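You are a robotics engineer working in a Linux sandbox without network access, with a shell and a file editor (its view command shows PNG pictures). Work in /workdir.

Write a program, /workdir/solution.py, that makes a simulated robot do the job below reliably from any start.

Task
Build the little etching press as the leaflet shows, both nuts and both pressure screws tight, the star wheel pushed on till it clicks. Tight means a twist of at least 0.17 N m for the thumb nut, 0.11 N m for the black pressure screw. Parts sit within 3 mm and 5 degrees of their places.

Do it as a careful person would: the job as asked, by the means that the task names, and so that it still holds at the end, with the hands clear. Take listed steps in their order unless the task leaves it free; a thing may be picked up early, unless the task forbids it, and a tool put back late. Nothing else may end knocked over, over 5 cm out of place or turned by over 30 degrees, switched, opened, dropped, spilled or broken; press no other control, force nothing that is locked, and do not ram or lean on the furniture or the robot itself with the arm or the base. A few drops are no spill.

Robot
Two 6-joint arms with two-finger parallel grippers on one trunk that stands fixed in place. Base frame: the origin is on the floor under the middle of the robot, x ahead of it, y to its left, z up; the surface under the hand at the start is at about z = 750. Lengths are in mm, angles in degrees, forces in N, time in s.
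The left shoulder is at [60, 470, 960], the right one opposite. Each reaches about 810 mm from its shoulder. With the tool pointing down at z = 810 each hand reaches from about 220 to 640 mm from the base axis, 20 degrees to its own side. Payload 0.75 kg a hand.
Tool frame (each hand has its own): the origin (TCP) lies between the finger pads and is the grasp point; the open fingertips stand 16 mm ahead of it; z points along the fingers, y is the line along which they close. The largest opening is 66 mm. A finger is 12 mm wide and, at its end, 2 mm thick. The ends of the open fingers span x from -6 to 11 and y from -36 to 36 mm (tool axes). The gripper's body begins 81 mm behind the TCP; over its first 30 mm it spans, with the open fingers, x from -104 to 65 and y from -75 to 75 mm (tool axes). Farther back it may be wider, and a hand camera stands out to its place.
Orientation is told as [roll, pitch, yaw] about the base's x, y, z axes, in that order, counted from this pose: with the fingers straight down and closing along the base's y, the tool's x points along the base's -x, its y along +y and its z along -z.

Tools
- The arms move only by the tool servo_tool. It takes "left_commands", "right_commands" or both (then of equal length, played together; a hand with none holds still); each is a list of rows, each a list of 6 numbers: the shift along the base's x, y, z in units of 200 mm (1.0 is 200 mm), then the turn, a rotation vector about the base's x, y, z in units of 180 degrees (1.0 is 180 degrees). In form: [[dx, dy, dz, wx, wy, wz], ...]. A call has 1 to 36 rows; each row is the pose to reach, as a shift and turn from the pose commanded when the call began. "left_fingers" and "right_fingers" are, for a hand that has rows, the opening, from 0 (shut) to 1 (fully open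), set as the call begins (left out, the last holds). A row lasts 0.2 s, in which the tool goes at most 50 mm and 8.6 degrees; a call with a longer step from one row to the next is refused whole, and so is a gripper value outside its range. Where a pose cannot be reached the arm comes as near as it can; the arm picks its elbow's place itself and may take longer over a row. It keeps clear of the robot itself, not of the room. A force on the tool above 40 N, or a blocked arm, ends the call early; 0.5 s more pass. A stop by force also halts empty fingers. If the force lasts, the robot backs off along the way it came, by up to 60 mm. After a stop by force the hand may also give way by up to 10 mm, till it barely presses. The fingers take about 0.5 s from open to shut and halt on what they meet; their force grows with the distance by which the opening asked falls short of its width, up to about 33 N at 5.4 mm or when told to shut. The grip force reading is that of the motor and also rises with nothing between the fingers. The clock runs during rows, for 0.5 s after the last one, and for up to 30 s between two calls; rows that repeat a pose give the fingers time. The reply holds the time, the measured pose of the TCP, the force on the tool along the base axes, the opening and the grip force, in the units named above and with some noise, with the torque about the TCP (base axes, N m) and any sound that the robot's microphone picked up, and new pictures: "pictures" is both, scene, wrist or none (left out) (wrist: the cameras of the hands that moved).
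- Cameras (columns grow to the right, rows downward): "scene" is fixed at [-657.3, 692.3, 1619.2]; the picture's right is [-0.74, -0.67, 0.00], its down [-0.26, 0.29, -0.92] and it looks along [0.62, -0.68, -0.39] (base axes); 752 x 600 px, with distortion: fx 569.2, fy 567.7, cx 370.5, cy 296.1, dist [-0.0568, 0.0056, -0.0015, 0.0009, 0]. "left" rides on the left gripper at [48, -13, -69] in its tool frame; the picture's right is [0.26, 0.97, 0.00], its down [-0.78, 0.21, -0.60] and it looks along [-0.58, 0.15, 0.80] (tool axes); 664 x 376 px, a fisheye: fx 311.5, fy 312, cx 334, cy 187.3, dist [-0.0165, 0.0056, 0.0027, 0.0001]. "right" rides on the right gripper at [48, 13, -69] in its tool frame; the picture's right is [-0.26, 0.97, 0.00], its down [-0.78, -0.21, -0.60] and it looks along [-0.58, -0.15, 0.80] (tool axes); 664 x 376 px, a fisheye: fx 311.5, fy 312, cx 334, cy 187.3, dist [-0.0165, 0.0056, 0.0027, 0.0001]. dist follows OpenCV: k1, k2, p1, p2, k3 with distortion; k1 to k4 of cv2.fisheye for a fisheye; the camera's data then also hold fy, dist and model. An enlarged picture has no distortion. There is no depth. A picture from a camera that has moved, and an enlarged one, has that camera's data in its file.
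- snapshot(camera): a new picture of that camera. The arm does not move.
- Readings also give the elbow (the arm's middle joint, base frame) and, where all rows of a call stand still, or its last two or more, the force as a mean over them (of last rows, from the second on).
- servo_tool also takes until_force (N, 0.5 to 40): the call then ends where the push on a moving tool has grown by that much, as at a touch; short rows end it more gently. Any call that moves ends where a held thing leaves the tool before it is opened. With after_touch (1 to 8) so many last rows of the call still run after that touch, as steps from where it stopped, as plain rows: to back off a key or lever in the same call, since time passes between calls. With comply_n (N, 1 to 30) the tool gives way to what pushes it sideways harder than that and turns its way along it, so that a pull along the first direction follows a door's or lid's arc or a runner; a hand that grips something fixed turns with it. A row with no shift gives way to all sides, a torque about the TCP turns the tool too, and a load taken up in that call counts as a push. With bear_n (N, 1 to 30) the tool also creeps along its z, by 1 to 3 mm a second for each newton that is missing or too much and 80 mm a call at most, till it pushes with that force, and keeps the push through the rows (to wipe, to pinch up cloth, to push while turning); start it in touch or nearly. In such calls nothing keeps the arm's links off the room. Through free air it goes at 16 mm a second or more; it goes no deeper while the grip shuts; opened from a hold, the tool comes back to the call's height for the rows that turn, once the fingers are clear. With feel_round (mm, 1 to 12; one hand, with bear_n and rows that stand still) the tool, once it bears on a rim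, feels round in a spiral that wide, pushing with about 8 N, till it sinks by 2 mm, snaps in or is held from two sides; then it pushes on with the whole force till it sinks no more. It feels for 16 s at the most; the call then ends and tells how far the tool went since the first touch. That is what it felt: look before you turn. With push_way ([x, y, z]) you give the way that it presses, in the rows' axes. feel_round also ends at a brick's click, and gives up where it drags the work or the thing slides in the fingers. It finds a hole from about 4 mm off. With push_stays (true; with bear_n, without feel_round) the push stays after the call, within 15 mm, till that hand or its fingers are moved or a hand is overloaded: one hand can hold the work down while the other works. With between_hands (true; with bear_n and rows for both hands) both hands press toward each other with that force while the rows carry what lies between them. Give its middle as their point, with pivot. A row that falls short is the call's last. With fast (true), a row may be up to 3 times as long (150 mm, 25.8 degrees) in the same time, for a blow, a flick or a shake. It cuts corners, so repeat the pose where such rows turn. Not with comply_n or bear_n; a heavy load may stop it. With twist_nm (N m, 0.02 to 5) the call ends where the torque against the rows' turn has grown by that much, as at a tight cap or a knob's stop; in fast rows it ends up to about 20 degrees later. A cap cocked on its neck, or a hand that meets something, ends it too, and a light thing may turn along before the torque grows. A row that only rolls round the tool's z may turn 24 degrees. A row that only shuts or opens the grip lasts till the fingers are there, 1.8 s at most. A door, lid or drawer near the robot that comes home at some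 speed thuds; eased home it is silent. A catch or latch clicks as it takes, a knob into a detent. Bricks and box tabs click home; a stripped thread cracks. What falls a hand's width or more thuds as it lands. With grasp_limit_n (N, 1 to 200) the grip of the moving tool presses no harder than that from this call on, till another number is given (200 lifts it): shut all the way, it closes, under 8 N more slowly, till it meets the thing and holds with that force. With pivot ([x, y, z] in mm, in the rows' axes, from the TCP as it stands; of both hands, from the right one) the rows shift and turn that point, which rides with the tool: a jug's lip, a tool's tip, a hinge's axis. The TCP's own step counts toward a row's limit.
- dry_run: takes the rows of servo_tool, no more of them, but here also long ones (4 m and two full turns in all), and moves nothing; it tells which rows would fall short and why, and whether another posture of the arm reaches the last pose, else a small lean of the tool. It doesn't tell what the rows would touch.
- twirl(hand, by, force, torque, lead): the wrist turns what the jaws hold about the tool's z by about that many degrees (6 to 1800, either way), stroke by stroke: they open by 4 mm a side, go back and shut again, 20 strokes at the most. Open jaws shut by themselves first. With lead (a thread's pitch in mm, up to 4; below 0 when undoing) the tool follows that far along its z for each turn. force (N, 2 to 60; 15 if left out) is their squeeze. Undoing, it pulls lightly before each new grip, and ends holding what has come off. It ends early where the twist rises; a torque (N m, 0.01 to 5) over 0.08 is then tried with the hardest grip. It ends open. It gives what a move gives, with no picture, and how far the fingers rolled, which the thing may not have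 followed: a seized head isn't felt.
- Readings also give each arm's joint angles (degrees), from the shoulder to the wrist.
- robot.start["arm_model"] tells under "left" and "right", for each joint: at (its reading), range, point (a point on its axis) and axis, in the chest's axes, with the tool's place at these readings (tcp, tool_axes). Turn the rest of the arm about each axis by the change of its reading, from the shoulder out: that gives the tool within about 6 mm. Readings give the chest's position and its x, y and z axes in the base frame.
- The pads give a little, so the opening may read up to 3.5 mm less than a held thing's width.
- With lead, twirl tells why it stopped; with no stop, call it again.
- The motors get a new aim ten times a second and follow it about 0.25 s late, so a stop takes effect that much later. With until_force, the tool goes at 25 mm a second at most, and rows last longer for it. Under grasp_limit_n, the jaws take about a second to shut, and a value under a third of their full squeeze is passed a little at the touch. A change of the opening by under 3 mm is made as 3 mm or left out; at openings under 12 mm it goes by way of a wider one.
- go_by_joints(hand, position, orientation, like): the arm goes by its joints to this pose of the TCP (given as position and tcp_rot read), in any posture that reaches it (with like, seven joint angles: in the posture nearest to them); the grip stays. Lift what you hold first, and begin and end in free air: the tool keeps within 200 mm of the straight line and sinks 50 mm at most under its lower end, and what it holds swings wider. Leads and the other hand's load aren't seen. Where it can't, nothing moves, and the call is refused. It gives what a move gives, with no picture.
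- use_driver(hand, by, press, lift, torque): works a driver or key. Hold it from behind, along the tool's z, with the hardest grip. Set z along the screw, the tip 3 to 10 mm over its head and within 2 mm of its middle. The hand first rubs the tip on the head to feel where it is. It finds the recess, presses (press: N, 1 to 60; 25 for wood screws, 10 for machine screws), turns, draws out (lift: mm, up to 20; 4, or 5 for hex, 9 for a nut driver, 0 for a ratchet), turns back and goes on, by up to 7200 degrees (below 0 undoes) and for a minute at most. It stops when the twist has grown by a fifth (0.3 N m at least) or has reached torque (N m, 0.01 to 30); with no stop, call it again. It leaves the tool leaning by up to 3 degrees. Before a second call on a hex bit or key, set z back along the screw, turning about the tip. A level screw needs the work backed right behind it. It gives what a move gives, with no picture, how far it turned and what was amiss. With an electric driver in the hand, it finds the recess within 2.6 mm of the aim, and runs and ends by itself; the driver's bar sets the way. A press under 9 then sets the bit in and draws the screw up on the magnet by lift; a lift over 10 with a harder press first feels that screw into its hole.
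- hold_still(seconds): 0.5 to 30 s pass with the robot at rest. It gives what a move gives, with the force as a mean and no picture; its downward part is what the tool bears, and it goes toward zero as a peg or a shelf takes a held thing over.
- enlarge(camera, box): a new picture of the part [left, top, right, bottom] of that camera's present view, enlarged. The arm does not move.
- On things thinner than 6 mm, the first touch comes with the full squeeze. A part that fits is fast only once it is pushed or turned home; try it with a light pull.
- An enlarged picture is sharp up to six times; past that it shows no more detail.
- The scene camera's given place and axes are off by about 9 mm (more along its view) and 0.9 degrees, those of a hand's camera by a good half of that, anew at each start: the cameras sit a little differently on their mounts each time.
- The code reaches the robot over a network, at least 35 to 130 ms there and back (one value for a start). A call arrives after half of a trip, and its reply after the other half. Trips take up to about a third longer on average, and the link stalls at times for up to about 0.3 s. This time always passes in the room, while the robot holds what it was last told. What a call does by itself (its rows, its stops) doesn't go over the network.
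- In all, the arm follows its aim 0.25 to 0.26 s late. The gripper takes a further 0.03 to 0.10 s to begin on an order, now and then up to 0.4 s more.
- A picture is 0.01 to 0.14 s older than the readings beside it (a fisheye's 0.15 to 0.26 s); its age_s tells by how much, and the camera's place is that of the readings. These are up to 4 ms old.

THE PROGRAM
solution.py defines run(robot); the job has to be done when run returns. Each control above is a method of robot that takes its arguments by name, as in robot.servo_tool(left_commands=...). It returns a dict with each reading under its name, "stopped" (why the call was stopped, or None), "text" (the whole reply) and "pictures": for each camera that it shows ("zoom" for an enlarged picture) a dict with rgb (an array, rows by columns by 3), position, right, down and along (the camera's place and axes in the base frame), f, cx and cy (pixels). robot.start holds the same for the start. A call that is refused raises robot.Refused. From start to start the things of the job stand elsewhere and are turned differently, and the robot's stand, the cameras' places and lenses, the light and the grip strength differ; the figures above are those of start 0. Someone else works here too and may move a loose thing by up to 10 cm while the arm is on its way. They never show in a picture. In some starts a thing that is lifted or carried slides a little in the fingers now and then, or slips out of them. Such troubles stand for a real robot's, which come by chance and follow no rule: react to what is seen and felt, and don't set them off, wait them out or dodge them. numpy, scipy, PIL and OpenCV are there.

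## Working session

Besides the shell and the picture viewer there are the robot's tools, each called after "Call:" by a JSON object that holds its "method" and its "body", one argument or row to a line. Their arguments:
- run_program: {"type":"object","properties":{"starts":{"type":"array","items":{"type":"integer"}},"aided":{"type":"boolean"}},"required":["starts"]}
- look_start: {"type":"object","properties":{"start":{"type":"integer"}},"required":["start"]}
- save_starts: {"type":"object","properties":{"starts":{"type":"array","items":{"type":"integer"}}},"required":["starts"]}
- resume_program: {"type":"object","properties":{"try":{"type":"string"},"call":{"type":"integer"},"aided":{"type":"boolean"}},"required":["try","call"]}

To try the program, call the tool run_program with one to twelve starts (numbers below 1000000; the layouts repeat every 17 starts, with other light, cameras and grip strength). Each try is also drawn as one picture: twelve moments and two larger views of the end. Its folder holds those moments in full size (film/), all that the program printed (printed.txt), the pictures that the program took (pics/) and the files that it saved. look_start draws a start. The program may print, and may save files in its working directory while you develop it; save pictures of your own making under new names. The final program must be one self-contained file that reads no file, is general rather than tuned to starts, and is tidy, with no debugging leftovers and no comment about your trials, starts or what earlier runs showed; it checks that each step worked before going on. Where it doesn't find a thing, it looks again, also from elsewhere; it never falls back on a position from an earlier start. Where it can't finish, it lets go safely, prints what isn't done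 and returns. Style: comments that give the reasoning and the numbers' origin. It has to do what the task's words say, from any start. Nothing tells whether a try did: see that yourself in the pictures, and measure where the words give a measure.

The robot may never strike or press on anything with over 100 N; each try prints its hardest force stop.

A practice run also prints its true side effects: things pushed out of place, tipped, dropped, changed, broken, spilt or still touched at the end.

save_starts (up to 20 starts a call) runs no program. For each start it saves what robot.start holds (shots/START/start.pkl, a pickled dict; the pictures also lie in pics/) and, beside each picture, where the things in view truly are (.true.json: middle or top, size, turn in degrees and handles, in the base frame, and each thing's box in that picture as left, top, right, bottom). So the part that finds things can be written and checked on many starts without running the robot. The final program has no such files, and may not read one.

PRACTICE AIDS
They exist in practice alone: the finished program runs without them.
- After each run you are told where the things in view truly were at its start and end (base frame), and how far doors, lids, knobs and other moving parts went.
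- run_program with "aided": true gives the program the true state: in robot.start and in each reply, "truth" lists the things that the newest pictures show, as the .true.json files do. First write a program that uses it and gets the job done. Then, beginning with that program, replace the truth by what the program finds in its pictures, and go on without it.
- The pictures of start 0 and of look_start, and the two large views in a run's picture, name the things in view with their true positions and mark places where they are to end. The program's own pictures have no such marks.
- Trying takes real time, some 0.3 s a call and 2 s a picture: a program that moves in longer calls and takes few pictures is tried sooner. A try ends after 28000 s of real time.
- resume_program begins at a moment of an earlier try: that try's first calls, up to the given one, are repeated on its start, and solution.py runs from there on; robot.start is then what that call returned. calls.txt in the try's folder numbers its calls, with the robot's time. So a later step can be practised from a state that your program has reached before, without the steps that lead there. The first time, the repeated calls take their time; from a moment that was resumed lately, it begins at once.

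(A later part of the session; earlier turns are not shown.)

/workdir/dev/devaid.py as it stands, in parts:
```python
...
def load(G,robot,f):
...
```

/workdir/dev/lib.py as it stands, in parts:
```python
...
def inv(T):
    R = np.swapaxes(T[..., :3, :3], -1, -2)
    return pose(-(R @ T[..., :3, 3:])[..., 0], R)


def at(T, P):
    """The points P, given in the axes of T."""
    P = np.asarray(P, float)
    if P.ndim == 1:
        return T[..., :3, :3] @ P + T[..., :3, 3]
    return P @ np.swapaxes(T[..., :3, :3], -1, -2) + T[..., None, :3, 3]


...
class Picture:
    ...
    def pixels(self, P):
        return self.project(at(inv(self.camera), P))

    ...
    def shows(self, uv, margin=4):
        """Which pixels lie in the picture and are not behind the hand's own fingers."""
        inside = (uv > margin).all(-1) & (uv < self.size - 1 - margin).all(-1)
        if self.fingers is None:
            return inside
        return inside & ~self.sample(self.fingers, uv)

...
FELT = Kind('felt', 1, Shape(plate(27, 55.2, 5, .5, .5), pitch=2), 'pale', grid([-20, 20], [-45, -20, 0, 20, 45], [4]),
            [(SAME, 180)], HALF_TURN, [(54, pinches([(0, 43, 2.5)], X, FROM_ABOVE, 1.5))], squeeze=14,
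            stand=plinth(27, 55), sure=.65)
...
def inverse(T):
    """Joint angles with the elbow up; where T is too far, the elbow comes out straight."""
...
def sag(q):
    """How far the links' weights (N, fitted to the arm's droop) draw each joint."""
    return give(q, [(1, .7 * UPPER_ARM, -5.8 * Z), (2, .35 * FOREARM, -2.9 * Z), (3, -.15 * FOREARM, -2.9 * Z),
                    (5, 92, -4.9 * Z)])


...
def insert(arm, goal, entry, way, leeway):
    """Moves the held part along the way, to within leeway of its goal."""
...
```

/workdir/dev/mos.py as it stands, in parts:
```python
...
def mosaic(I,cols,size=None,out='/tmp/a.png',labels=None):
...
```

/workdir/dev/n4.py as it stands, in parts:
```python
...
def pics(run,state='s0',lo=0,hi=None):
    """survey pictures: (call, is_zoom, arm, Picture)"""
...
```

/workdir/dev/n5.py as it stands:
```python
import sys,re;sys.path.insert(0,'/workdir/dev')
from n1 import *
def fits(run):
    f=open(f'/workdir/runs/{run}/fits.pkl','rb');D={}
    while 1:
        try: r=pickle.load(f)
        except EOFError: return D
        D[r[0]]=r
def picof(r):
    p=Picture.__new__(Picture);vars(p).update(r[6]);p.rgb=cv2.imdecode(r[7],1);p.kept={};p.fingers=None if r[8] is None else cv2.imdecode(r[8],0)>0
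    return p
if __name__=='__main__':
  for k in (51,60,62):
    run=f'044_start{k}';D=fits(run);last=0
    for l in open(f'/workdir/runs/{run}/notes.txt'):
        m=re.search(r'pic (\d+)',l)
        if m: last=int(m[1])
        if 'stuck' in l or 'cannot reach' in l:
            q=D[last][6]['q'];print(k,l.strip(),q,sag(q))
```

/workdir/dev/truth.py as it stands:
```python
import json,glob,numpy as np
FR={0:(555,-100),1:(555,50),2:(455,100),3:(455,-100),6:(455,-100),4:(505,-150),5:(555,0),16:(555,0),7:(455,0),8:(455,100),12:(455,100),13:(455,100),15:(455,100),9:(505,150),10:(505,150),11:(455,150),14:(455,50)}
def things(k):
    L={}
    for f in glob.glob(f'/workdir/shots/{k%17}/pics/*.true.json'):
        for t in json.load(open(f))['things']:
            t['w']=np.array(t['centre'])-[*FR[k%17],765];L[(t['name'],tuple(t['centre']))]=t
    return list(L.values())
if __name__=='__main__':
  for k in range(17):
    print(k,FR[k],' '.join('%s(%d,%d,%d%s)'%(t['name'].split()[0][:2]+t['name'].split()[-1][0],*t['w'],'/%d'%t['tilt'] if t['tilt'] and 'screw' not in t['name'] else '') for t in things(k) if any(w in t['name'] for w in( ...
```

```bash
cd /workdir/runs; for k in 52 60; do echo == $k; grep -n "felt\|  bed\|END\|locate bed\|SAVED" 044_start$k/notes.txt | sed -n '/SAVED bed/,$p' | grep -v "plan\|TROUBLE\|felt round" | sed 's/\[[0-9., ]*\] [0-9.]* [0-9]* moved \[[^]]*\]//' | cut -c1-190; done
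```

```text
== 52
414:92| SAVED bed 6 458 t 653.5 473.4 MB 230
416:92| take left felt lean 22.48 t 653.5
417:93|   locate felt  at [-170.31   -0.81    7.45] TRUE [-170    0    7] yaw -90.0 tilt 0
420:93|   locate felt  at [-170.34   -0.8     7.32] TRUE [-170    0    7] yaw -90.0 tilt 0
425:93|   inspect felt 3 0.8 194 slid [-0.66 -0.81  0.82 -1.94  0.48 -0.52] w 53.2 at [-171.2    -1.44   31.65] TRUE [-171   -1   32] yaw -91.0 tilt 0
428:93|   inspect felt 3 0.76 188 slid [ 0.81  0.32 -0.1   0.99  0.    0.27] w 53.2 at [  1.49   1.02 148.46] TRUE [  2   2 148] yaw -90.0 tilt 1
440:94|   inspect felt 3 0.82 191 slid [-0.28 -0.57 -0.16 -1.5  -0.76 -0.19] w 53.2 at [-0.88 -1.23 57.4 ] TRUE [-1 -1 58] yaw -90.0 tilt 1
451:94|   locate felt  at [ 2.1  -2.38 52.98] TRUE [ 2 -2 53] yaw -90.0 tilt 0
456:94|   locate bed  at [-1.05 -0.76 47.74] TRUE [-1 -2 46] yaw -91.0 tilt 0
458:94|   bed 0.8 2.12
459:94|   locate bed  at [-1.18 -0.99 48.59] TRUE [-1 -2 46] yaw -91.0 tilt 0
462:94|   locate bed  at [-0.56 -0.9  48.4 ] TRUE [-1 -2 46] yaw -91.0 tilt 0
472:95|   locate bed  at [-0.86 -1.9  47.92] TRUE [-1 -3 46] yaw -85.0 tilt 0
474:95|   bed 1.47 6.32
475:95|   locate bed  at [-0.87 -2.55 50.07] TRUE [-1 -3 46] yaw -85.0 tilt 0
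478:96|   locate bed  at [-0.35 -0.79 51.14] TRUE [-1 -3 46] yaw -85.0 tilt 0
491:98|   locate bed  at [ 1.29 -0.67 46.47] TRUE [ 1 -1 46] yaw -90.0 tilt 0
493:98|   bed 1.78 0.25
494:99|   locate bed  at [ 1.6  -0.63 46.32] TRUE [ 1 -1 46] yaw -90.0 tilt 0
497:99|   locate bed  at [ 1.5  -0.77 45.96] TRUE [ 1 -1 46] yaw -90.0 tilt 0
515:100|   locate bed  at [ 1.96 -0.73 46.73] TRUE [ 2 -1 46] yaw -90.0 tilt 0
517:100|   bed 2.07 0.33
518:100|   locate bed  at [ 1.95 -0.75 46.38] TRUE [ 2 -1 46] yaw -90.0 tilt 0
521:100|   locate bed  at [ 1.98 -0.8  46.11] TRUE [ 2 -1 46] yaw -90.0 tilt 0
532:101|   locate bed  at [ 0.52  0.26 46.39] TRUE [ 1  0 46] yaw -90.0 tilt 0
534:101|   bed 0.9 0.39
535:101|   locate felt  at [ 0.31  4.01 57.98] TRUE [ 3 -1 53] yaw -90.0 tilt 0
537:101|   felt 3.93 0.41
539:101| take left felt lean 22.68 t 799.9
540:102|   locate felt  at [ 0.46  4.22 59.51] TRUE [ 3 -1 53] yaw -90.0 tilt 0
543:102|   locate felt  at [ 0.35  2.8  57.22] TRUE [ 3 -1 53] yaw -90.0 tilt 0
548:103|   inspect felt 3 0.78 479 slid [-2.88 -0.66  6.01 -0.19 -0.01  0.87] w 53.2 at [ -0.82  -1.88 139.82] TRUE [ -1  -2 140] yaw -91.0 tilt 0
551:103|   inspect felt 3 0.78 476 slid [-0.    0.01 -0.09 -0.04  0.1   0.02] w 53.2 at [  1.93   1.7  146.83] TRUE [  2   1 147] yaw -90.0 tilt 0
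563:104|   inspect felt 3 0.74 470 slid [ 0.39 -0.97 -1.57 -0.25  0.59 -0.08] w 53.2 at [ 1.15  0.83 57.54] TRUE [ 2 -1 57] yaw -90.0 tilt 0
570:104|   locate felt  at [ 0.34  1.68 55.28] TRUE [ 2 -1 53] yaw -90.0 tilt 0
575:105|   locate bed  at [ 0.66 -0.44 45.85] TRUE [ 1  0 46] yaw -90.0 tilt 0
577:105|   bed 1.06 0.71
578:105|   locate felt  at [ 0.34  1.68 55.28] TRUE [ 2 -1 53] yaw -90.0 tilt 0
580:105|   felt 1.66 1.25
581:105| SAVED felt 7 604 t 846.9 473.4 MB 230
612:107| SAVED long-shafted roller 8 632 t 854.3 890.9 MB 230
671:116| SAVED far tall block 9 687 t 988.4 901.1 MB 230
706:119| SAVED near tall block 10 719 t 995.4 1044.1 MB 230
767:126| SAVED crosshead 11 777 t 1143.2 1085.9 MB 230
1066:138| SAVED far thumb nut 12 1099 t 1666.0 1085.9 MB 230
1219:147| SAVED near thumb nut 13 1263 t 1990.7 1085.9 MB 230
1222:147|   locate bed  at [ 2.27 -0.91 46.52] TRUE [ 2 -1 46] yaw -90.0 tilt 0
1224:147|   bed 1.53 0.75
1225:147| SAVED look at the bed 14 1267 t 1995.2 1085.9 MB 230
1453:161| SAVED far pressure screw 15 1514 t 2414.0 2047.3 MB 230
1636:183| SAVED near pressure screw 16 1706 t 2806.0 2047.3 MB 230
1745:201| SAVED star wheel 17 1821 t 3019.7 3016.0 MB 230
1748:202|   locate bed  at [ 5.54 -1.98 45.92] TRUE [ 5 -1 46] yaw -90.0 tilt 0
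1750:202|   bed 2.15 0.24
1751:202|   locate bed  at [ 4.93 -1.04 49.94] TRUE [ 5 -1 46] yaw -90.0 tilt 0
1754:203|   locate bed  at [ 4.46 -1.08 47.57] TRUE [ 5 -1 46] yaw -90.0 tilt 0
1763:203|   locate bed  at [ 5.57 -1.73 48.42] TRUE [ 5 -2 46] yaw -91.0 tilt 0
1765:203|   bed 2.4 2.21
1766:204|   locate bed  at [ 5.29 -1.71 50.92] TRUE [ 5 -2 46] yaw -91.0 tilt 0
1769:205|   locate bed  at [ 5.87 -1.47 49.75] TRUE [ 5 -2 46] yaw -91.0 tilt 0
1785:206|   locate bed  at [ 5.03 -2.18 47.97] TRUE [ 4 -2 46] yaw -90.0 tilt 0
1787:206|   bed 2.09 2.7
1788:206|   locate bed  at [ 4.17 -2.05 51.31] TRUE [ 4 -2 46] yaw -90.0 tilt 0
1791:207|   locate bed  at [ 4.27 -2.11 49.96] TRUE [ 4 -2 46] yaw -90.0 tilt 0
1806:208|   locate bed  at [ 4.41 -2.75 49.17] TRUE [ 4 -3 46] yaw -89.0 tilt 0
1808:208|   bed 2.27 2.67
1809:209|   locate bed  at [ 4.34 -2.63 50.88] TRUE [ 4 -3 46] yaw -89.0 tilt 0
1812:209|   locate bed  at [ 4.81 -2.6  49.1 ] TRUE [ 4 -3 46] yaw -89.0 tilt 0
1830:210|   locate bed  at [ 4.47  0.38 46.64] TRUE [ 3  0 46] yaw -90.0 tilt 0
1832:210|   bed 1.58 3.18
1833:211|   locate bed  at [ 3.21  0.16 51.25] TRUE [ 3  0 46] yaw -90.0 tilt 0
1836:211|   locate bed  at [ 3.36 -0.07 50.29] TRUE [ 3  0 46] yaw -90.0 tilt 0
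1850:212|   locate felt  at [-2.99  3.57 59.69] TRUE [ 6 -4 53] yaw -90.0 tilt 0
1852:213|   locate felt  at [ 5.04  0.82 57.04] TRUE [ 6 -4 53] yaw -90.0 tilt 0
1854:213|   END (np.float64(1.3254500083308283), np.float64(0.3050131758100373)) (np.float64(2.3077300730445653), np.float64(4.245967814114194))
1855:213| SAVED last look at bed and felt 18 1926 t 3159.1 3016.0 MB 230
== 60
329:92| SAVED bed 6 436 t 576.8 290.6 MB 231
331:92| take left felt lean 14.82 t 576.8
332:93|   locate felt  at [-169.92    0.22    7.34] TRUE [-170    0    7] yaw -90.0 tilt 0
335:93|   locate felt  at [-169.81    0.12    7.45] TRUE [-170    0    7] yaw -90.0 tilt 0
340:93|   inspect felt 3 0.9 207 slid [ 1.15 -0.38  0.46 -0.09  0.04 -0.09] w 53.3 at [-171.22    2.06   30.34] TRUE [-171    2   30] yaw -90.0 tilt 0
343:94|   inspect felt 94 0.7 204 slid [ 0.84 -0.07 -0.3   0.21 -0.34  0.07] w 53.3 at [  1.14  -1.5  146.2 ] TRUE [  1   0 145] yaw 90.0 tilt 0
354:94|   inspect felt 3 0.88 207 slid [-1.22  0.06  0.85 -0.97  0.58 -0.43] w 53.3 at [-1.8  -0.2  56.45] TRUE [-2  0 56] yaw 90.0 tilt 1
364:95|   locate felt  at [ 0.29 -1.55 56.87] TRUE [-1  0 53] yaw 90.0 tilt 0
369:95|   locate bed  at [-0.58 -1.41 47.36] TRUE [ 0 -2 46] yaw -90.0 tilt 0
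371:95|   bed 1.19 1.43
372:95|   locate felt  at [ 0.26 -1.54 57.  ] TRUE [-1  0 53] yaw 90.0 tilt 0
374:95|   felt 1.13 0.58
375:95| SAVED felt 7 474 t 631.3 290.6 MB 231
442:101| SAVED long-shafted roller 8 539 t 732.7 290.6 MB 231
475:105| SAVED far tall block 9 566 t 771.5 290.6 MB 231
506:109| SAVED near tall block 10 592 t 809.0 290.6 MB 231
560:113| SAVED crosshead 11 644 t 887.5 853.1 MB 231
717:121| SAVED far thumb nut 12 809 t 1216.4 853.1 MB 231
812:126| SAVED near thumb nut 13 932 t 1490.5 1262.4 MB 231
815:127|   locate bed  at [ 0.72 -3.34 47.14] TRUE [ 0 -3 46] yaw -90.0 tilt 0
817:127|   bed 2.11 0.98
818:127|   locate bed  at [ 0.48 -3.76 43.85] TRUE [ 0 -3 46] yaw -90.0 tilt 0
821:128|   locate bed  at [ 0.31 -3.22 46.33] TRUE [ 0 -3 46] yaw -90.0 tilt 0
835:128|   locate bed  at [ 0.99 -2.82 46.3 ] TRUE [ 1 -3 46] yaw -91.0 tilt 0
837:128|   bed 2.09 0.67
838:129|   locate bed  at [ 1.71 -3.23 47.98] TRUE [ 1 -3 46] yaw -91.0 tilt 0
841:129|   locate bed  at [ 1.4  -2.92 48.12] TRUE [ 1 -3 46] yaw -91.0 tilt 0
857:130|   locate bed  at [ 0.11 -0.86 46.53] TRUE [ 0 -1 46] yaw -90.0 tilt 0
859:130|   bed 0.71 0.86
860:130| SAVED look at the bed 14 978 t 1547.4 1262.4 MB 231
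1009:148| SAVED far pressure screw 15 1134 t 1875.6 1262.4 MB 231
1128:166| SAVED near pressure screw 16 1275 t 2184.0 1924.6 MB 231
1213:179| SAVED star wheel 17 1357 t 2333.9 2307.2 MB 231
1216:179|   locate bed  at [ 2.23 -0.35 46.8 ] TRUE [ 2 -1 46] yaw -91.0 tilt 0
1218:179|   bed 0.85 0.9
1219:180|   locate felt  at [ 2.53  1.97 52.81] TRUE [ 2  1 53] yaw 89.0 tilt 0
1221:180|   END (np.float64(0.8546908880446864), np.float64(0.895049393400992)) (np.float64(3.082214645284007), np.float64(0.6376075117469997))
```

```bash
cd /workdir/runs; for k in 52 55 56 64 67; do echo == $k; sed -n '/SAVED bed/,/SAVED felt/p' 044_start$k/notes.txt | grep -v "pic\|plan\|near\|  at \|locate bed" | sed 's/\[[0-9., ]*\] [0-9.]* [0-9]* moved \[[^]]*\]//' | cut -c1-170 | sed -n '6,24p'; done
```

```text
== 52
93|   inspect felt 3 0.8 194 slid [-0.66 -0.81  0.82 -1.94  0.48 -0.52] w 53.2 at [-171.2    -1.44   31.65] TRUE [-171   -1   32] yaw -91.0 tilt 0
93| put [0.4] True [-0.3 -0.7 53.9] lean 22.21
93|   inspect felt 3 0.76 188 slid [ 0.81  0.32 -0.1   0.99  0.    0.27] w 53.2 at [  1.49   1.02 148.46] TRUE [  2   2 148] yaw -90.0 tilt 1
93|   track [0.78, 0.78] 38 [-0.25 -0.7  -0.09 -0.    0.    0.13] TRUE [ 0  0 60] yaw -90.0 tilt 0
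93|     in 82.0 [-1.09 -0.82  2.02] [-0.19  0.09 -0.2 ] [-9.7  7.2 -1. ]
93|     in 79.0 [-0.9  -1.85 -2.22] [ 0.21 -0.08 -0.12] [ 2.2 -1.   1.8]
93|     in 76.5 [ 0.5   0.81 -2.21] [0.21 0.11 0.2 ] [ 8.4 -5.1 -1. ]
93|     in 66.0 [-1.53  1.24 -3.23] [-0.04  0.67 -0.06] [-8.4  5.2 -1.1]
93|     in 44.0 [ 1.05 -1.31  1.79] [-0.34 -0.25  0.01] [1.  0.1 2.4]
93|     in 22.0 [ 0.14 -1.25  2.68] [-0.17 -0.41 -0.03] [ 1.  -0.4  1.9]
93|     in 21.0 [ 2.57 -0.2   1.19] [-0.28 -0.05  0.11] [ 1.6 -1.   0.9]
93|     in 0.3 [-0.58 -0.47  1.19] [-0.22 -0.12 -0.08] [ 2.5 -0.6  1.7]
94|   inspect felt 3 0.82 191 slid [-0.28 -0.57 -0.16 -1.5  -0.76 -0.19] w 53.2 at [-0.88 -1.23 57.4 ] TRUE [-1 -1 58] yaw -90.0 tilt 1
94|     in 0 [-0.89  0.32 -2.06] [0.15 0.41 0.03] [ 9.4 -5.4 -1.4]
94|     in 0 [-1.43  0.42 -1.84] [ 0.15  0.51 -0.11] [ 2.7 -0.7 -2.4]
94|     in 0 [ 1.04 -0.26 -1.44] [-0.03 -0.23  0.01] [10.2 -5.6 -1.2]
94|     in 0 [-1.71  0.94 -1.74] [ 0.25  0.33 -0.13] [ 2.5 -0.3 -1.4]
94|     in 0 [ 1.49 -2.3   3.04] [-0.63 -0.34  0.15] [ 7.7 -4.8 -2.4]
94|     in 0 [-1.11  1.33 -1.86] [0.26 0.14 0.05] [-2.   0.8  0.2]
== 55
103|   inspect felt 3 0.91 219 slid [-0.82  0.21 -0.    0.39  0.14 -0.01] w 53.2 at [-169.82    0.58   32.61] TRUE [-170    1   33] yaw -90.0 tilt 0
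103| put [0.1] True [ 0.15 -0.49 51.9 ] lean 14.84
103|   inspect felt 3 0.9 218 slid [0.05 0.06 0.02 0.27 0.35 0.19] w 53.2 at [  0.82  -0.12 144.56] TRUE [  1   0 144] yaw -90.0 tilt 0
104|   track [0.82, 0.82] 124 [-0.41  0.21 -0.13 -0.    0.04  0.02] TRUE none
104|     in 84.0 [ 0.96 -0.58  1.85] [-0.03  0.02 -0.14] [2.9 0.1 3. ]
104|     in 81.0 [0.43 0.3  0.93] [ 0.19 -0.17 -0.25] [1.8 0.4 2.3]
104|     in 78.5 [-0.85 -0.22  0.22] [ 0.18 -0.06 -0.1 ] [0.  0.  1.5]
104|     in 68.0 [ 0.65  0.27 -0.11] [-0.01 -0.06  0.06] [0.1 0.8 2.6]
104|     in 46.0 [0.21 1.22 0.57] [-0.07 -0.15  0.27] [0.5 0.3 2.4]
104|     in 24.0 [0.73 0.38 1.33] [ 0.19 -0.41  0.05] [0.4 1.5 1.4]
104|     in 0.3 [-1.11 -1.07 -0.91] [-0.1   0.28  0.16] [-3.  -1.6  1.2]
104|   inspect felt 3 0.91 221 slid [ 0.17 -0.39 -0.01 -0.74 -1.01 -0.52] w 53.2 at [-1.12 -0.69 53.26] TRUE [ 0 -1 54] yaw -90.0 tilt 1
104|     in 0 [-0.98 -0.67 -0.57] [-0.14  0.05  0.04] [-6.5 -1.9  0.6]
104|     in 0 [ 0.52  0.16 -0.51] [-0.05  0.05  0.03] [-6.9 -2.3 -0.1]
104|   track [0.88, 0.88] 354 [-0.   -0.06 -0.22  0.04  0.04  0.02] TRUE none
104|   locate felt  at [ 1.12  1.15 55.17] TRUE [ 1  0 53] yaw -90.0 tilt 0
104|   seated 1.83 1.23
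104|   track [0.87, 0.87] 353 [-0.06 -0.04 -0.25  0.04  0.04  0.04] TRUE none
104|   bed 0.61 1.58
== 56
107|   inspect felt 3 0.88 293 slid [ 1.27  0.25  0.26 -0.08  0.2  -0.28] w 53.4 at [-171.14   -0.28   30.96] TRUE [-172    0   31] yaw -90.0 tilt 1
107| put [0.9] True [-0.18  0.32 55.9 ] lean 37.33
107|   inspect felt 3 0.83 294 slid [ 0.53 -0.26 -0.34 -0.08 -0.65  0.45] w 53.4 at [  2.69   0.81 159.5 ] TRUE [  3   0 159] yaw -90.0 tilt 1
107|   track [0.66, 0.66] 284 [ 0.13 -0.07 -0.14 -0.04 -0.02  0.08] TRUE none
107|     in 80.0 [-1.22  0.87 -9.54] [ 0.48  0.64 -0.2 ] [-8.8  6.1  0. ]
107|     in 77.0 [-0.51 -0.   -5.52] [-0.01  0.51  0.17] [ 6.8 -3.7 -2. ]
107|     in 74.5 [-0.    0.22 -1.72] [ 0.06  0.07 -0.15] [ 3.5 -2.8 -3.1]
107|     in 64.0 [-0.13 -0.06  3.27] [-0.23 -0.18 -0.16] [ 3.2 -1.2  1.7]
107|     in 63.0 [ 0.07 -0.24  2.93] [-0.13 -0.25  0.02] [-1.4 -0.4  1.1]
107|     in 42.0 [ 0.3  -0.65  6.22] [-0.4  -0.67  0.16] [ 2.2 -0.7  1.7]
107|     in 41.0 [-1.43  0.57  2.1 ] [ 0.12 -0.05 -0.13] [-9.2  5.9 -0.8]
107|     in 20.0 [ 0.01 -0.49  0.12] [ 0.06  0.   -0.22] [-2.3  2.3  1.5]
107|     in 0.3 [ 1.88 -0.76  2.88] [-0.01 -0.42  0.04] [ 1.2 -0.9  2.1]
107|     in -0.7 [ 1.53 -0.58  2.98] [-0.   -0.34 -0.02] [ 1.3 -1.   1.5]
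107|   inspect felt 3 0.89 293 slid [-0.36  0.35  0.25  0.26  0.58 -0.21] w 53.4 at [ 1.92 -0.57 60.91] TRUE [ 2 -1 60] yaw -90.0 tilt 0
108|     in 0 [-0.94 -0.41  0.41] [-0.18 -0.04 -0.12] [-9.3  6.5  0.9]
108|     in 0 [-0.95 -0.62  0.52] [-0.18 -0.04 -0.12] [-7.6  5.7  0.5]
108|     in 0 [-0.15  0.48  1.6 ] [ 0.21 -0.06 -0.17] [-7.5  4.1  2. ]
108|   track [0.77, 0.77] 476 [-0.03  0.39  0.05 -0.05 -0.03 -0.02] TRUE none
== 64
90|   inspect felt 3 0.88 188 slid [ 0.75 -0.79  0.03 -0.98  0.44 -0.33] w 53.4 at [-170.09    2.21   31.04] TRUE [-170    2   31] yaw -90.0 tilt 1
90| put [0.6] True [ 0.24 -0.55 55.9 ] lean 15.44
91|   inspect felt 3 0.77 182 slid [ 0.85 -0.73 -0.29 -1.33 -1.35  0.13] w 53.4 at [  1.9   -1.01 145.66] TRUE [  2  -1 146] yaw 91.0 tilt 3
91|   track [0.79, 0.78] 79 [ 0.42 -0.2  -0.13 -0.01  0.01  0.04] TRUE [ 0  0 60] yaw -90.0 tilt 0
91|     in 80.0 [ 4.13 -0.5   1.41] [-1.31 -2.99  1.15] [ 0.4 -0.8  2.1]
91|     in 77.0 [ 3.44  0.54 -4.41] [-1.12 -1.95  1.  ] [-4.6  2.4 -0.1]
91|     in 74.5 [ 3.66  1.43 -4.2 ] [-0.73 -1.76  0.83] [-5.3  4.  -0.5]
91|     in 64.0 [ 4.92 -1.36 -1.8 ] [-0.94 -1.66  0.71] [-3.4  2.3 -0.2]
91|     in 42.0 [ 5.9  -2.6   2.94] [-1.25 -1.93  1.13] [-0.3  1.7  5.2]
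91|     in 41.0 [ 6.73 -2.86  0.69] [-1.27 -1.92  0.83] [-4.1  3.   3.6]
91|     in 20.0 [ 3.01 -1.3  -4.65] [-0.58 -1.17  0.78] [ 0.  -0.5  1.2]
91|     in 0.3 [ 4.36 -2.38  0.49] [-0.82 -1.25  0.62] [-5.   2.5  3. ]
91|   inspect felt 3 0.84 187 slid [-3.71  0.77  1.29  1.88 15.92 -0.01] w 53.4 at [ 3.36 -1.68 69.78] TRUE [ 3 -1 70] yaw 90.0 tilt 17
91|     in 85.0 [ 3.01  1.77 -1.  ] [-0.31 -1.63  0.4 ] [-6.5  5.4 -1.4]
91| TROUBLE the felt has slid in the fingers instead of going in
91| put [inf, inf] True [ 0.24 -0.55 55.9 ] lean 0.94
91| TROUBLE there is no place for the felt as it is held
92| put [inf, inf] True [ 0.24 -0.55 55.9 ] lean 0.94
92| TROUBLE there is no place for the felt as it is held
== 67
116|   inspect felt 3 0.87 243 slid [ 0.74 -0.53 -0.14 -0.24 -0.13 -0.09] w 53.3 at [-171.07   -0.31   30.46] TRUE [-171    0   30] yaw -90.0 tilt 1
116| put [0.9] True [-1.12  0.72 55.9 ] lean 37.87
116|   inspect felt 3 0.83 242 slid [ 0.25 -0.37  0.13 -0.73 -0.18 -0.38] w 53.3 at [  0.57   2.49 148.27] TRUE [  0   2 148] yaw -89.0 tilt 0
116|   track [0.71, 0.71] 271 [ 0.17 -0.01 -0.22 -0.07 -0.03  0.11] TRUE none
116|     in 80.0 [-1.1  -1.66 -0.07] [0.03 0.1  0.18] [ 2.1 -1.1  2.7]
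116|     in 77.0 [ 0.25  1.45 -1.46] [ 0.32  0.15 -0.17] [-6.1  3.3  0.5]
116|     in 74.5 [-1.43 -1.08 -1.56] [ 0.03 -0.09 -0.34] [10.9 -7.  -0.2]
116|     in 64.0 [1.35 0.34 2.2 ] [-0.26 -0.17  0.09] [ 2.3 -2.   2.1]
116|     in 42.0 [ 0.07 -0.85  2.1 ] [-0.03 -0.1   0.07] [-1.9  1.8  1.8]
116|     in 20.0 [0.73 0.46 2.  ] [-0.2  -0.04  0.06] [-2.3  1.2  2. ]
116|     in 0.3 [ 0.38 -0.62  2.2 ] [-0.46 -0.22  0.01] [1.1 0.7 1.5]
116|   inspect felt 3 0.89 243 slid [-0.23  0.15 -0.02  0.01  0.21 -0.18] w 53.3 at [-0.48 -0.32 60.55] TRUE [-1 -1 60] yaw -90.0 tilt 1
116|   track [0.8, 0.8] 460 [-0.11  0.06  0.13 -0.04  0.01  0.05] TRUE none
116|   locate felt  at [-0.72 -0.57 54.21] TRUE [-1 -1 53] yaw -90.0 tilt 0
116|   seated 0.9 1.23
116|   track [0.8, 0.81] 440 [-0.07  0.04  0.14 -0.02 -0.    0.04] TRUE none
116|   bed 2.02 1.56
117|   shut 57.6 58 32.5 [ 2.18 -1.26 -0.55  0.19  0.13 -0.02]
117|   inspect bed 3 0.84 200 slid [ 1.25 -0.33  0.81  0.16  0.46 -0.79] w 57.6 at [ 1.38  0.44 46.83] TRUE [ 1 -1 46] yaw -90.0 tilt 0
```

```bash
cd /workdir/dev; cat > /tmp/t.py <<'E'
import sys;sys.path.insert(0,'/workdir/dev')
from n5 import *
np.set_printoptions(precision=1)
for k in (64,52,56):
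    D=fits(f'044_start{k}')
    for n,r in D.items():
        if r[2]=='felt' and r[1]=='inspect': print(k,n,r[6]['q'],at(r[4],FELT.shape.middle))
b=load('/workdir/runs/044_start64/s6.pkl');print([a.errors for a in b.arms])
import json
print(pickle.load(open('/workdir/runs/044_start64/s6.pkl','rb'))['start']['arm_model']['left']['range'])
E
python /tmp/t.py; grep -n "does not go in" -B22 ../runs/044_start64/notes.txt | grep -v pic | cut -c1-200
```

```text
64 69 [-64.8  56.   60.2   6.   77.1  24. ] [-170.1    2.2   31. ]
64 70 [ -36.    34.5   74.9  -12.3   54.8 -120.8] [  1.9  -1.  145.7]
64 72 [ -35.6   42.8   79.4  -16.3   43.2 -115.3] [ 3.4 -1.7 69.8]
52 82 [ -43.3   41.7   88.9  -27.1   33.9 -114.7] [-171.2   -1.4   31.6]
52 83 [ -31.4   60.3   29.8  -18.1   75.  -121.4] [  1.5   1.  148.5]
52 85 [ -31.4   64.9   38.6  -20.5   63.3 -116.5] [-0.9 -1.2 57.4]
52 112 [-31.1  63.3  24.6 -19.4  79.   58.1] [ -0.8  -1.9 139.8]
52 113 [-30.7  62.8  24.3 -19.4  79.5  57.6] [  1.9   1.7 146.8]
52 115 [-30.8  65.6  36.3 -21.   65.5  62.4] [ 1.1  0.8 57.5]
56 79 [-43.5  47.3  86.4 -53.2  33.4 -85.6] [-171.1   -0.3   31. ]
56 80 [ -32.1   64.7   25.8  -29.3   70.8 -113.1] [  2.7   0.8 159.5]
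56 82 [ -32.2   70.1   34.3  -33.2   60.  -105.3] [ 1.9 -0.6 60.9]
[array([  2.6, -17.6,  -4.9,  -0.2,  -0.1,   0.1,   0. ,   0.1,   0.2,  -0.5,   2.3,  -0.2,   4.1,   1.4,  12.3,   0. ,   0.5,   0.3]), array([ 9.6, -0.6, -3.9,  0.1,  0.2, -0.2, -0. , -0.1, -0.2,  0.6,  1.1,  0.2,  5.1, -1.5, -4.6, -0.3,  0.2,  0.1])]
[[-175.0, 175.0], [-104.0, 70.0], [0.0, 0.0], [2.0, 178.0], [-175.0, 175.0], [-105.0, 126.0], [-175.0, 175.0]]
152-74|   near 7 [-0.23  0.41  0.49  0.01  0.07  0.  ]
153-74|   at [-0.69  0.12  0.24  0.06 -0.03  0.19]
154-74|   shut 17.4 18.8 33.1 [-1.46  0.24  0.15 -0.23 -0.14 -0.01]
155-74|   inspect short bearing block 3 0.84 521 slid [ 0.42 -0.71  2.23 -0.4   0.05  0.02] w 17.4 at [-99.18  -0.86  23.87] TRUE [-99  -1  23] yaw -47.0 tilt 1
157-74| put [4.2] True [-39.12  -0.25  44.36] lean 15.19
158-74|   inspect short bearing block 3 0.84 519 slid [ 0.02 -0.02 -0.01 -0.1   0.05  0.  ] w 17.4 at [-38.    -0.21 125.67] TRUE [-38   0 126] yaw -90.0 tilt 0
160-74|   track [0.85, 0.85] 489 [-0.15 -0.13 -0.35  0.02  0.01  0.01] TRUE none
162-74|     in 69.64 [-1.04 -0.2   0.34] [-0.22  0.02 -0.27] [-0.7 -0.2  1.7]
163-74|     in 66.64 [-1.5   0.57 -1.77] [ 0.08  0.49 -0.2 ] [-2.9  3.1  0.7]
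164-74|     in 64.14 [ 2.09 -0.14  0.08] [-0.   -0.38  0.36] [1.6 0.1 1.5]
165-74|     in 53.64 [ 1.68 -1.59  6.97] [-0.64 -0.45 -0.11] [-4.   5.   7.7]
166-74|     in 52.64 [ 2.08 -2.17  7.95] [-0.84 -0.45  0.09] [-3.9  4.6  8.7]
167-74|     in 50.64 [ 2.75 -3.19  9.62] [-0.93 -0.65  0.16] [-0.9  2.9  9.8]
168-74|     felt round 60.23
169-74|     in 52.64 [ 3.18 -3.58  7.51] [-0.93 -0.74  0.08] [ 2.1 -0.6 10.1]
170-74|     felt round 60.3
171-74|     in 52.64 [ 2.32 -1.79  7.55] [-0.63 -0.55  0.02] [-0.1  2.1  8.5]
172-74|     in 74.64 [-1.44  1.43 -1.58] [ 0.39  0.39 -0.29] [-0.3  0.5 -4.4]
173:74| TROUBLE the short bearing block does not go in
```

```bash
cd /workdir/runs; ls 044_start64/film; sed -n '/SAVED bed/,$p' 044_start64/notes.txt | head -12 | cut -c1-200; grep -n "SAVED" 044_start64/notes.txt | cut -c1-80;  tail -30 044_start64/calls.txt | head -12; grep -n "  in " 044_start64/notes.txt | tail -22 | head -14
```

```text
00_0s.png
01_35s.png
02_62s.png
03_101s.png
04_131s.png
05_180s.png
06_225s.png
07_313s.png
08_393s.png
09_552s.png
10_647s.png
11_732s.png
90| SAVED bed 6 432 t 647.1 254.9 MB 233
90| plan felt [-169.27   -0.24    6.43] take [0. 0.] finish [0.31 0.75] direct [0.38 1.18] best [0.38 1.18]
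90| take left felt lean 15.07 t 647.1
90|   locate felt [0.8, 0.8, 0.8, 0.8] 0.78 262 moved [-0.71  0.24  0.34 -0.15  1.   -0.01] at [-169.93    0.01    6.77] TRUE [-170    0    7] yaw -90.0 tilt 0
90|      pic 67
90|   near 20 [  0.66   0.67 -10.17   1.31   1.07  -0.46]
90|   locate felt [0.9, 0.9, 0.9, 0.9] 0.89 232 moved [-0.08  0.16  0.43  0.15  0.06 -0.05] at [-170.      0.16    7.21] TRUE [-170    0    7] yaw -90.0 tilt 0
90|      pic 68
90|   near 7 [  0.55   0.18 -13.11   0.78   0.73  -0.26]
90|   at [ 1.7  -1.67 -2.04  0.82  1.35 -0.1 ]
90|   at [ 2.14 -1.91  0.59  0.69  1.25 -0.01]
90|   at [ 2.38  0.27  1.28  0.52  0.94 -0.11]
102:68| SAVED 0 177 [('short bearing block', [-206, 230, 1], 0.87), ('guide roll
144:72| SAVED far short block 1 216 t 321.7 254.9 MB 233
196:76| SAVED near short block 2 263 t 407.3 254.9 MB 233
228:78| SAVED lower roller 3 290 t 446.0 254.9 MB 233
265:80| SAVED right guide roller 4 322 t 499.2 254.9 MB 233
295:82| SAVED left guide roller 5 348 t 534.8 254.9 MB 233
390:90| SAVED bed 6 432 t 647.1 254.9 MB 233
455 687.1 s servo_tool
456 689.1 s servo_tool
457 690.7 s servo_tool
458 692.9 s servo_tool
459 694.7 s servo_tool
460 694.8 s snapshot
461 699.9 s servo_tool
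462 701.0 s hold_still
463 702.4 s hold_still
464 703.8 s hold_still
465 705.2 s hold_still
466 706.6 s hold_still
355:88|     in 0 [2.41 0.77 3.28] [-0.2  -0.23  0.1 ] [-4.7  6.6  4.8]
356:88|     in 0 [2.58 0.25 3.1 ] [-0.29 -0.34  0.2 ] [-1.6  2.6  8.4]
357:88|     in 0 [ 2.42 -0.62  3.38] [-0.29 -0.44  0.2 ] [ 4.2 -0.9  9.2]
358:88|     in 0 [ 1.98 -1.15  3.52] [-0.39 -0.44  0.1 ] [2.4 1.4 9.3]
359:88|     in 0 [ 1.61 -1.13  3.3 ] [-0.3  -0.34  0.  ] [2.6 2.1 9.7]
360:88|     in 0 [ 1.55 -1.41  2.99] [-0.29 -0.44  0.  ] [ 4.1 -1.4 11.4]
361:88|     in 0 [ 0.99 -1.23  2.81] [-0.3  -0.24  0.01] [ 0.1  2.1 11.7]
379:89|     in 0 [ 2.29 -0.67  0.44] [-0.15 -0.07  0.28] [ 6.5 -4.7 -1.9]
380:89|     in 0 [ 2.22 -0.47  0.43] [-0.15 -0.17  0.29] [ 6.4 -5.5 -2.2]
381:89|     in 0 [1.16 0.15 0.25] [-0.06  0.03  0.18] [ 6.8 -4.7 -1.5]
382:89|     in 0 [0.85 0.24 0.26] [-0.06  0.03  0.08] [ 5.1 -5.1 -3.3]
383:89|     in 0 [0.7  0.46 0.23] [-0.06 -0.17 -0.01] [ 6.9 -4.7 -0.8]
384:89|     in 0 [-0.2   0.4   0.03] [ 0.05 -0.08  0.19] [-4.7  3.9  1.1]
410:91|     in 80.0 [ 4.13 -0.5   1.41] [-1.31 -2.99  1.15] [ 0.4 -0.8  2.1]
```

View /workdir/runs/044_start64/film.png

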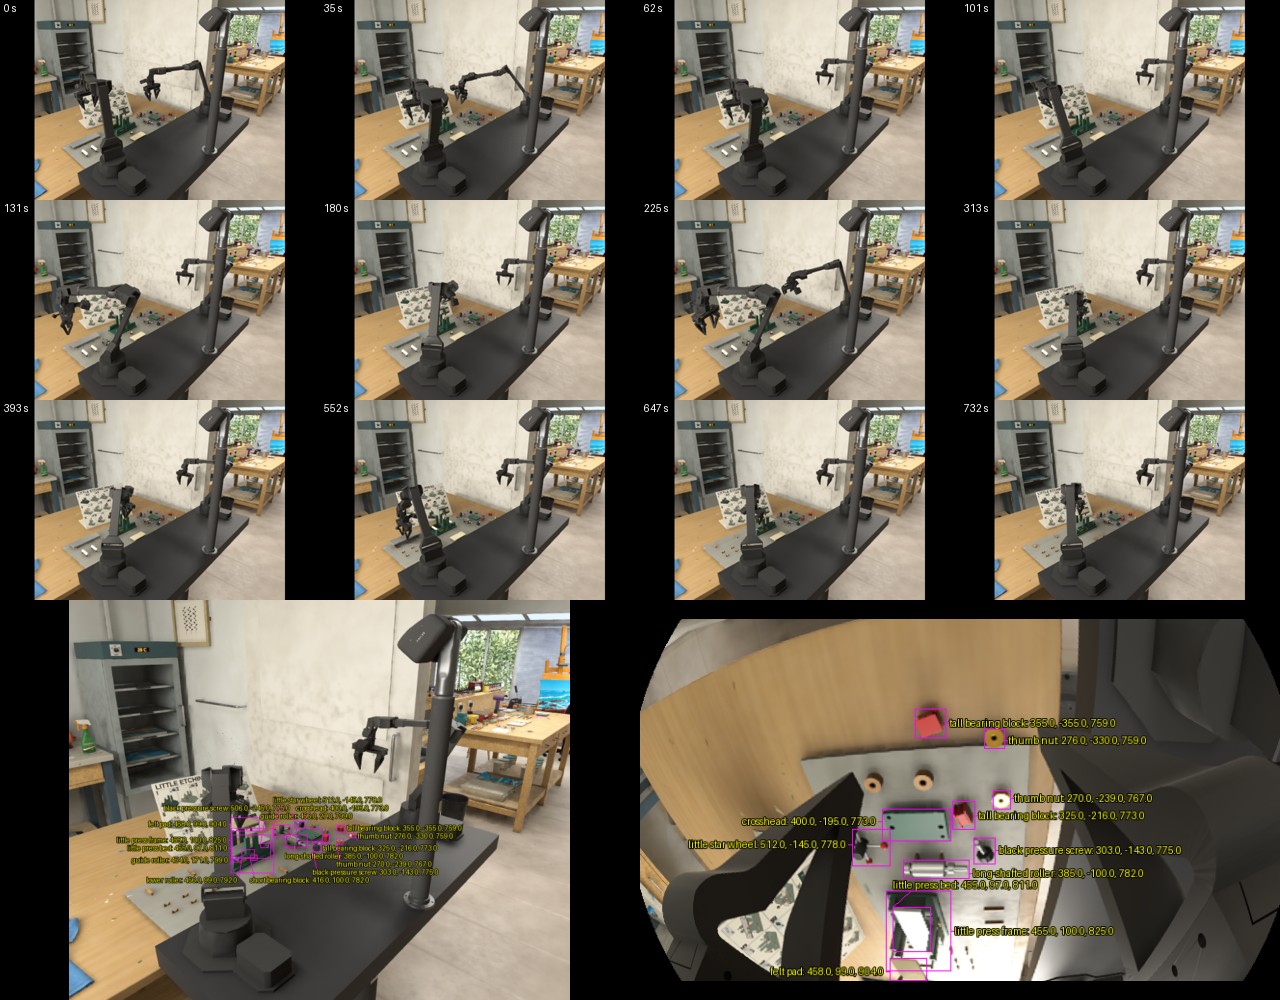

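```bash
cd /workdir/dev; cat > /tmp/t.py <<'E'
import sys;sys.path.insert(0,'/workdir/dev')
from n5 import *
np.set_printoptions(precision=2)
for s in range(0,7):
    b=load(f'/workdir/runs/044_start64/s{s}.pkl');a=b.arms[0]
    print(s,'q',a.q,'bias',a.bias,'side',a.side,a.anchored,'aim-q',inverse(inv(a.shoulder)@a.aim)-a.q+sag(a.q))
E
python /tmp/t.py; sed -n 335,392p ../runs/044_start64/notes.txt | grep -v pic | cut -c1-200; sed -n 405,450p ../runs/044_start64/calls.txt | tr '\n' ';'
```

```text
0 q [ 24.89 -15.3  110.05   0.2   80.05  -0.05] bias [ 0.07  0.09  0.15 -0.   -0.1  -0.02] side [ 1. -1.  1. -1.  1. -1.] True aim-q [ 0.42 -0.37  0.49 -0.21 -0.02 -0.2 ]
1 q [-41.65  62.74  35.99   0.87  79.22  48.79] bias [-0.05  0.18 -0.33 -0.08  0.11  0.03] side [-1. -1. -1. -1.  1.  1.] True aim-q [-0.34 -0.73 -0.55 -0.19  0.1   0.19]
2 q [ -50.48   57.03   47.31    8.59   84.12 -141.37] bias [ 0.04  0.12 -0.13 -0.    0.16  0.05] side [-1. -1. -1. -1.  1.  1.] True aim-q [-0.38 -0.99 -0.32 -0.12  0.11  0.12]
3 q [-43.75  53.61  51.44   0.82  72.66 -43.46] bias [ 0.06 -0.1  -0.06 -0.03  0.05  0.1 ] side [ 1. -1. -1.  1.  1. -1.] True aim-q [ 0.34 -0.51 -0.86 -0.07  0.26 -0.1 ]
4 q [-59.56  69.07  31.11  27.67  79.42 119.22] bias [-0.01 -0.03 -0.07  0.09  0.08  0.03] side [-1. -1. -1. -1.  1.  1.] True aim-q [-0.49 -0.12 -1.43 -0.07  0.84  0.3 ]
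5 q [-31.73  40.71  81.82 -16.18  48.31 -21.37] bias [-0.04 -0.11  0.32 -0.06 -0.19  0.05] side [ 1. -1.  1.  1.  1. -1.] True aim-q [ 0.41 -0.68  0.37  0.05 -0.01 -0.03]
6 q [ -39.53   45.29   69.27    1.43   62.21 -130.49] bias [-0.08  0.83 -1.39 -0.1   2.06  0.72] side [-1. -1. -1. -1.  1. -1.] True aim-q [-0.1   0.81 -3.28 -0.56  3.88  1.65]
87|   locate bed [0.84, 0.84, 0.84, 0.84] 0.04 414 moved [ 0.6   0.51 -0.64  0.29  0.06  0.02] at [-0.41 56.86 45.76] TRUE [ 0 66 46] yaw 90.0 tilt 0
87|   seated 1.01 0.3
88|   track [0.8, 0.8] 212 [ 0.08 -0.66  0.01  0.02 -0.01 -0.04] TRUE none
88|   locate bed [0.84, 0.84, 0.84, 0.84] 0.04 414 moved [-0.08 -0.32 -0.15 -0.01  0.11  0.02] at [-0.41 57.17 45.61] TRUE [ 0 66 46] yaw 90.0 tilt 0
88|   bed 57.83 0.33
88|   locate bed [0.61, 0.61, 0.93, 0.93] 0.91 283 moved [ 0.29 -9.74 -1.79 -0.77  0.08 -0.1 ] at [-0.7  66.84 43.76] TRUE [ 0 66 46] yaw 90.0 tilt 0
88|   near 20 [ 1.01  0.44 -1.32  0.25  0.22  0.24]
88|   locate bed [0.88, 0.88, 0.88, 0.88] 0.88 262 moved [ 0.06  0.04 -0.8  -0.65 -0.16 -0.12] at [-0.75 66.76 42.96] TRUE [ 0 66 46] yaw 90.0 tilt 0
88|   near 7 [-0.86 -1.22  0.35  0.23 -0.07 -0.08]
88|   at [-0.13 -0.72 -0.28  0.13  0.03 -0.08]
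88|   shut 57.6 58 32.9 [-0.02 -0.41 -0.1   0.03  0.03 -0.08]
88|     in 0 [0.26 4.51 0.4 ] [ 0.37 -0.05  0.41] [-4.9  5.4  1. ]
88|     in 0 [2.6  0.97 1.11] [-0.07  0.03  0.26] [-5.5  6.   2.7]
88|   inspect bed 3 0.87 212 slid [-1.16 -0.7  -0.93 -0.32  2.33  0.15] w 57.6 at [ 2.57  7.8  48.56] TRUE [ 3  6 48] yaw 90.0 tilt 1
88|     in 0 [2.41 0.77 3.28] [-0.2  -0.23  0.1 ] [-4.7  6.6  4.8]
88|     in 0 [2.58 0.25 3.1 ] [-0.29 -0.34  0.2 ] [-1.6  2.6  8.4]
88|     in 0 [ 2.42 -0.62  3.38] [-0.29 -0.44  0.2 ] [ 4.2 -0.9  9.2]
88|     in 0 [ 1.98 -1.15  3.52] [-0.39 -0.44  0.1 ] [2.4 1.4 9.3]
88|     in 0 [ 1.61 -1.13  3.3 ] [-0.3  -0.34  0.  ] [2.6 2.1 9.7]
88|     in 0 [ 1.55 -1.41  2.99] [-0.29 -0.44  0.  ] [ 4.1 -1.4 11.4]
88|     in 0 [ 0.99 -1.23  2.81] [-0.3  -0.24  0.01] [ 0.1  2.1 11.7]
89|   track [0.81, 0.81] 187 [ 0.   -0.76 -0.07 -0.    0.    0.05] TRUE [ 0  0 60] yaw -90.0 tilt 0
89|   locate bed [0.91, 0.91, 0.91, 0.91] 0.89 265 moved [ 0.65  0.41  0.98  0.66 -0.06 -0.17] at [ 0.34 -2.34 46.76] TRUE [ 1 -3 46] yaw 90.0 tilt 0
89|   bed 1.62 0.98
89|   locate bed [0.92, 0.92, 0.92, 0.92] 0.91 319 moved [-0.4  -0.2  -0.93 -0.42 -0.13  0.06] at [ 0.76 -2.19 45.83] TRUE [ 1 -3 46] yaw 90.0 tilt 0
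89|   near 20 [ 1.54 -0.26  2.21  1.8   1.55 -0.75]
89|   locate bed [0.92, 0.92, 0.92, 0.92] 0.88 331 moved [ 0.23 -0.27  0.23  0.11 -0.02  0.05] at [ 0.52 -1.92 46.06] TRUE [ 1 -3 46] yaw 90.0 tilt 0
89|   near 7 [ 1.03 -1.52  3.85  1.5   1.08  0.  ]
89|   at [ 0.17 -0.5   4.31  0.81  0.58  0.03]
89|   at [ 0.57 -0.7   3.79  0.71  0.47  0.04]
89|   at [ 0.53 -0.58  1.11  0.21  0.28 -0.04]
89|   shut 57.6 58 33.0 [ 0.54 -1.17  1.1   0.1   0.28 -0.04]
89|   inspect bed 3 0.88 276 slid [-0.57 -0.78 -0.77 -0.39  0.06  0.3 ] w 57.6 at [ 1.54 -2.41 46.43] TRUE [ 2 -4 46] yaw 90.0 tilt 0
89|     in 0 [ 2.29 -0.67  0.44] [-0.15 -0.07  0.28] [ 6.5 -4.7 -1.9]
89|     in 0 [ 2.22 -0.47  0.43] [-0.15 -0.17  0.29] [ 6.4 -5.5 -2.2]
89|     in 0 [1.16 0.15 0.25] [-0.06  0.03  0.18] [ 6.8 -4.7 -1.5]
89|     in 0 [0.85 0.24 0.26] [-0.06  0.03  0.08] [ 5.1 -5.1 -3.3]
89|     in 0 [0.7  0.46 0.23] [-0.06 -0.17 -0.01] [ 6.9 -4.7 -0.8]
89|     in 0 [-0.2   0.4   0.03] [ 0.05 -0.08  0.19] [-4.7  3.9  1.1]
89|   track [0.84, 0.84] 252 [ 0.24 -0.55  0.04 -0.   -0.03  0.04] TRUE [ 0  0 60] yaw -90.0 tilt 0
90|   locate bed [0.9, 0.9, 0.9, 0.9] 0.88 322 moved [ 0.36  1.    0.93  0.54 -0.01  0.03] at [-0.32 -1.12 47.02] TRUE [-1 -2 46] yaw 90.0 tilt 0
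90|   bed 0.8 0.53
90| SAVED bed 6 432 t 647.1 254.9 MB 233
90| plan felt [-169.27   -0.24    6.43] take [0. 0.] finish [0.31 0.75] direct [0.38 1.18] best [0.38 1.18]
90| take left felt lean 15.07 t 647.1
405 614.7 s servo_tool;406 616.2 s servo_tool;407 618.4 s servo_tool;408 621.0 s servo_tool;409 621.1 s snapshot;410 621.3 s snapshot;411 622.4 s servo_tool;412 622.5 s dry_run;413 624.7 s servo_tool;414 624.8 s snapshot;415 627.4 s servo_tool;416 627.5 s snapshot;417 629.4 s servo_tool;418 630.8 s servo_tool;419 632.4 s servo_tool;420 633.8 s servo_tool;421 635.3 s servo_tool;422 635.4 s snapshot;423 636.9 s servo_tool;424 638.3 s servo_tool;425 639.7 s servo_tool;426 641.1 s servo_tool;427 642.5 s servo_tool;428 643.9 s servo_tool;429 644.7 s servo_tool;430 647.1 s servo_tool;431 647.2 s snapshot;432 647.4 s snapshot;433 648.5 s servo_tool;434 648.7 s dry_run;435 654.1 s servo_tool;436 657.5 s servo_tool;437 657.6 s enlarge;438 660.4 s servo_tool;439 660.4 s snapshot;440 662.5 s servo_tool;441 664.9 s servo_tool;442 666.3 s servo_tool;443 667.7 s servo_tool;444 669.1 s servo_tool;445 671.5 s servo_tool;446 671.6 s snapshot;447 672.0 s dry_run;448 677.2 s servo_tool;449 680.6 s servo_tool;450 680.7 s snapshot;
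```

```bash
cd /workdir/runs; ls 044_start67/film; grep "adopt pressure" 044_start67/notes.txt | cut -c1-200; grep -n "SAVED\|TROUBLE" 044_start67/notes.txt | cut -c1-120; ls 044_start67/pics/*true* | head -3; python - <<'E'
import json,glob
for f in sorted(glob.glob('/workdir/runs/044_start67/pics/*true*'),key=lambda f:int(f.split('/')[-1].split('_')[0])):
    t=json.load(open(f));t=t.get('things',t) if isinstance(t,dict) else t
    s=[(x['centre'],x.get('yaw'),x.get('tilt')) for x in t if 'screw' in x['name']]
    if s: print(f.split('/')[-1],s)
E
```

```text
00_0s.png
01_38s.png
02_82s.png
03_125s.png
04_187s.png
05_267s.png
06_334s.png
07_459s.png
08_636s.png
09_784s.png
10_919s.png
11_1027s.png
56|   adopt pressure screw [  21.18 -361.78    8.43] 0.73 140 []
80|   adopt pressure screw [-210.69 -316.31   11.15] 0.76 150 []
115:99| SAVED 0 286 [('guide roller', [-77, 351, 3], 0.78), ('guide roller', [-77, 285, 3], 0.78), ('short bearing block
146:102| SAVED far short block 1 311 t 417.4 325.0 MB 228
178:105| SAVED near short block 2 339 t 462.9 325.0 MB 228
210:107| SAVED lower roller 3 367 t 505.9 325.0 MB 228
265:111| SAVED right guide roller 4 420 t 548.5 590.2 MB 228
295:112| SAVED left guide roller 5 448 t 629.5 598.8 MB 228
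352:115| SAVED bed 6 496 t 694.0 598.8 MB 228
435:119| TROUBLE no grip gets the felt to its seatls: cannot access '044_start67/pics/*true*': No such file or directory
```

```bash
cd /workdir/dev; cat > /tmp/t.py <<'E'
import sys;sys.path.insert(0,'/workdir/dev')
from n4 import *
from mos import mosaic
I=[];L=[]
for n,z,b,arm,p in pics('044_start67',hi=2000):
    c=np.array([-210.7,-316,5]);uv=p.pixels(c)
    if not z and p.shows(uv,10) and at(inv(p.camera),c)[2]>0:
        im=cv2.getRectSubPix(np.ascontiguousarray(p.rgb),(120,120),tuple(map(float,uv)));I.append(cv2.resize(im,(240,240)));L.append(f'{n} {arm.name}')
    if n>496: break
print(L)
k=np.unique(np.linspace(0,len(I)-1,15).astype(int))
mosaic([I[i] for i in k],5,labels=[L[i] for i in k])
E
python /tmp/t.py; cat mos.py
```

```text
['173 right', '188 right', '198 right', '228 right', '234 right', '238 right', '254 right', '257 right', '260 right', '395 left', '396 left', '404 left', '407 left']
import sys,pickle,cv2,numpy as np,re
def mosaic(I,cols,size=None,out='/tmp/a.png',labels=None):
    if size: I=[cv2.resize(i,(size,int(size*i.shape[0]/i.shape[1])),interpolation=cv2.INTER_AREA) for i in I]
    H=max(i.shape[0] for i in I);W=max(i.shape[1] for i in I)
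    M=np.zeros((H*((len(I)+cols-1)//cols),W*cols,3),np.uint8)
    for k,i in enumerate(I):
        y,x=k//cols*H,k%cols*W
        M[y:y+i.shape[0],x:x+i.shape[1]]=i
        if labels: cv2.putText(M,labels[k],(x+4,y+16),0,0.55,(255,255,0),2)
    cv2.imwrite(out,M[:,:,::-1])
if __name__=='__main__':
    L=pickle.load(open(sys.argv[1]+'/log.pkl','rb'))[1]
    S=[l for l in L if re.fullmatch(sys.argv[2],l[0])]
    mosaic([l[2]['rgb'][::-1,::-1] for l in S],int(sys.argv[3]),int(sys.argv[4]),labels=[l[0] for l in S])
```

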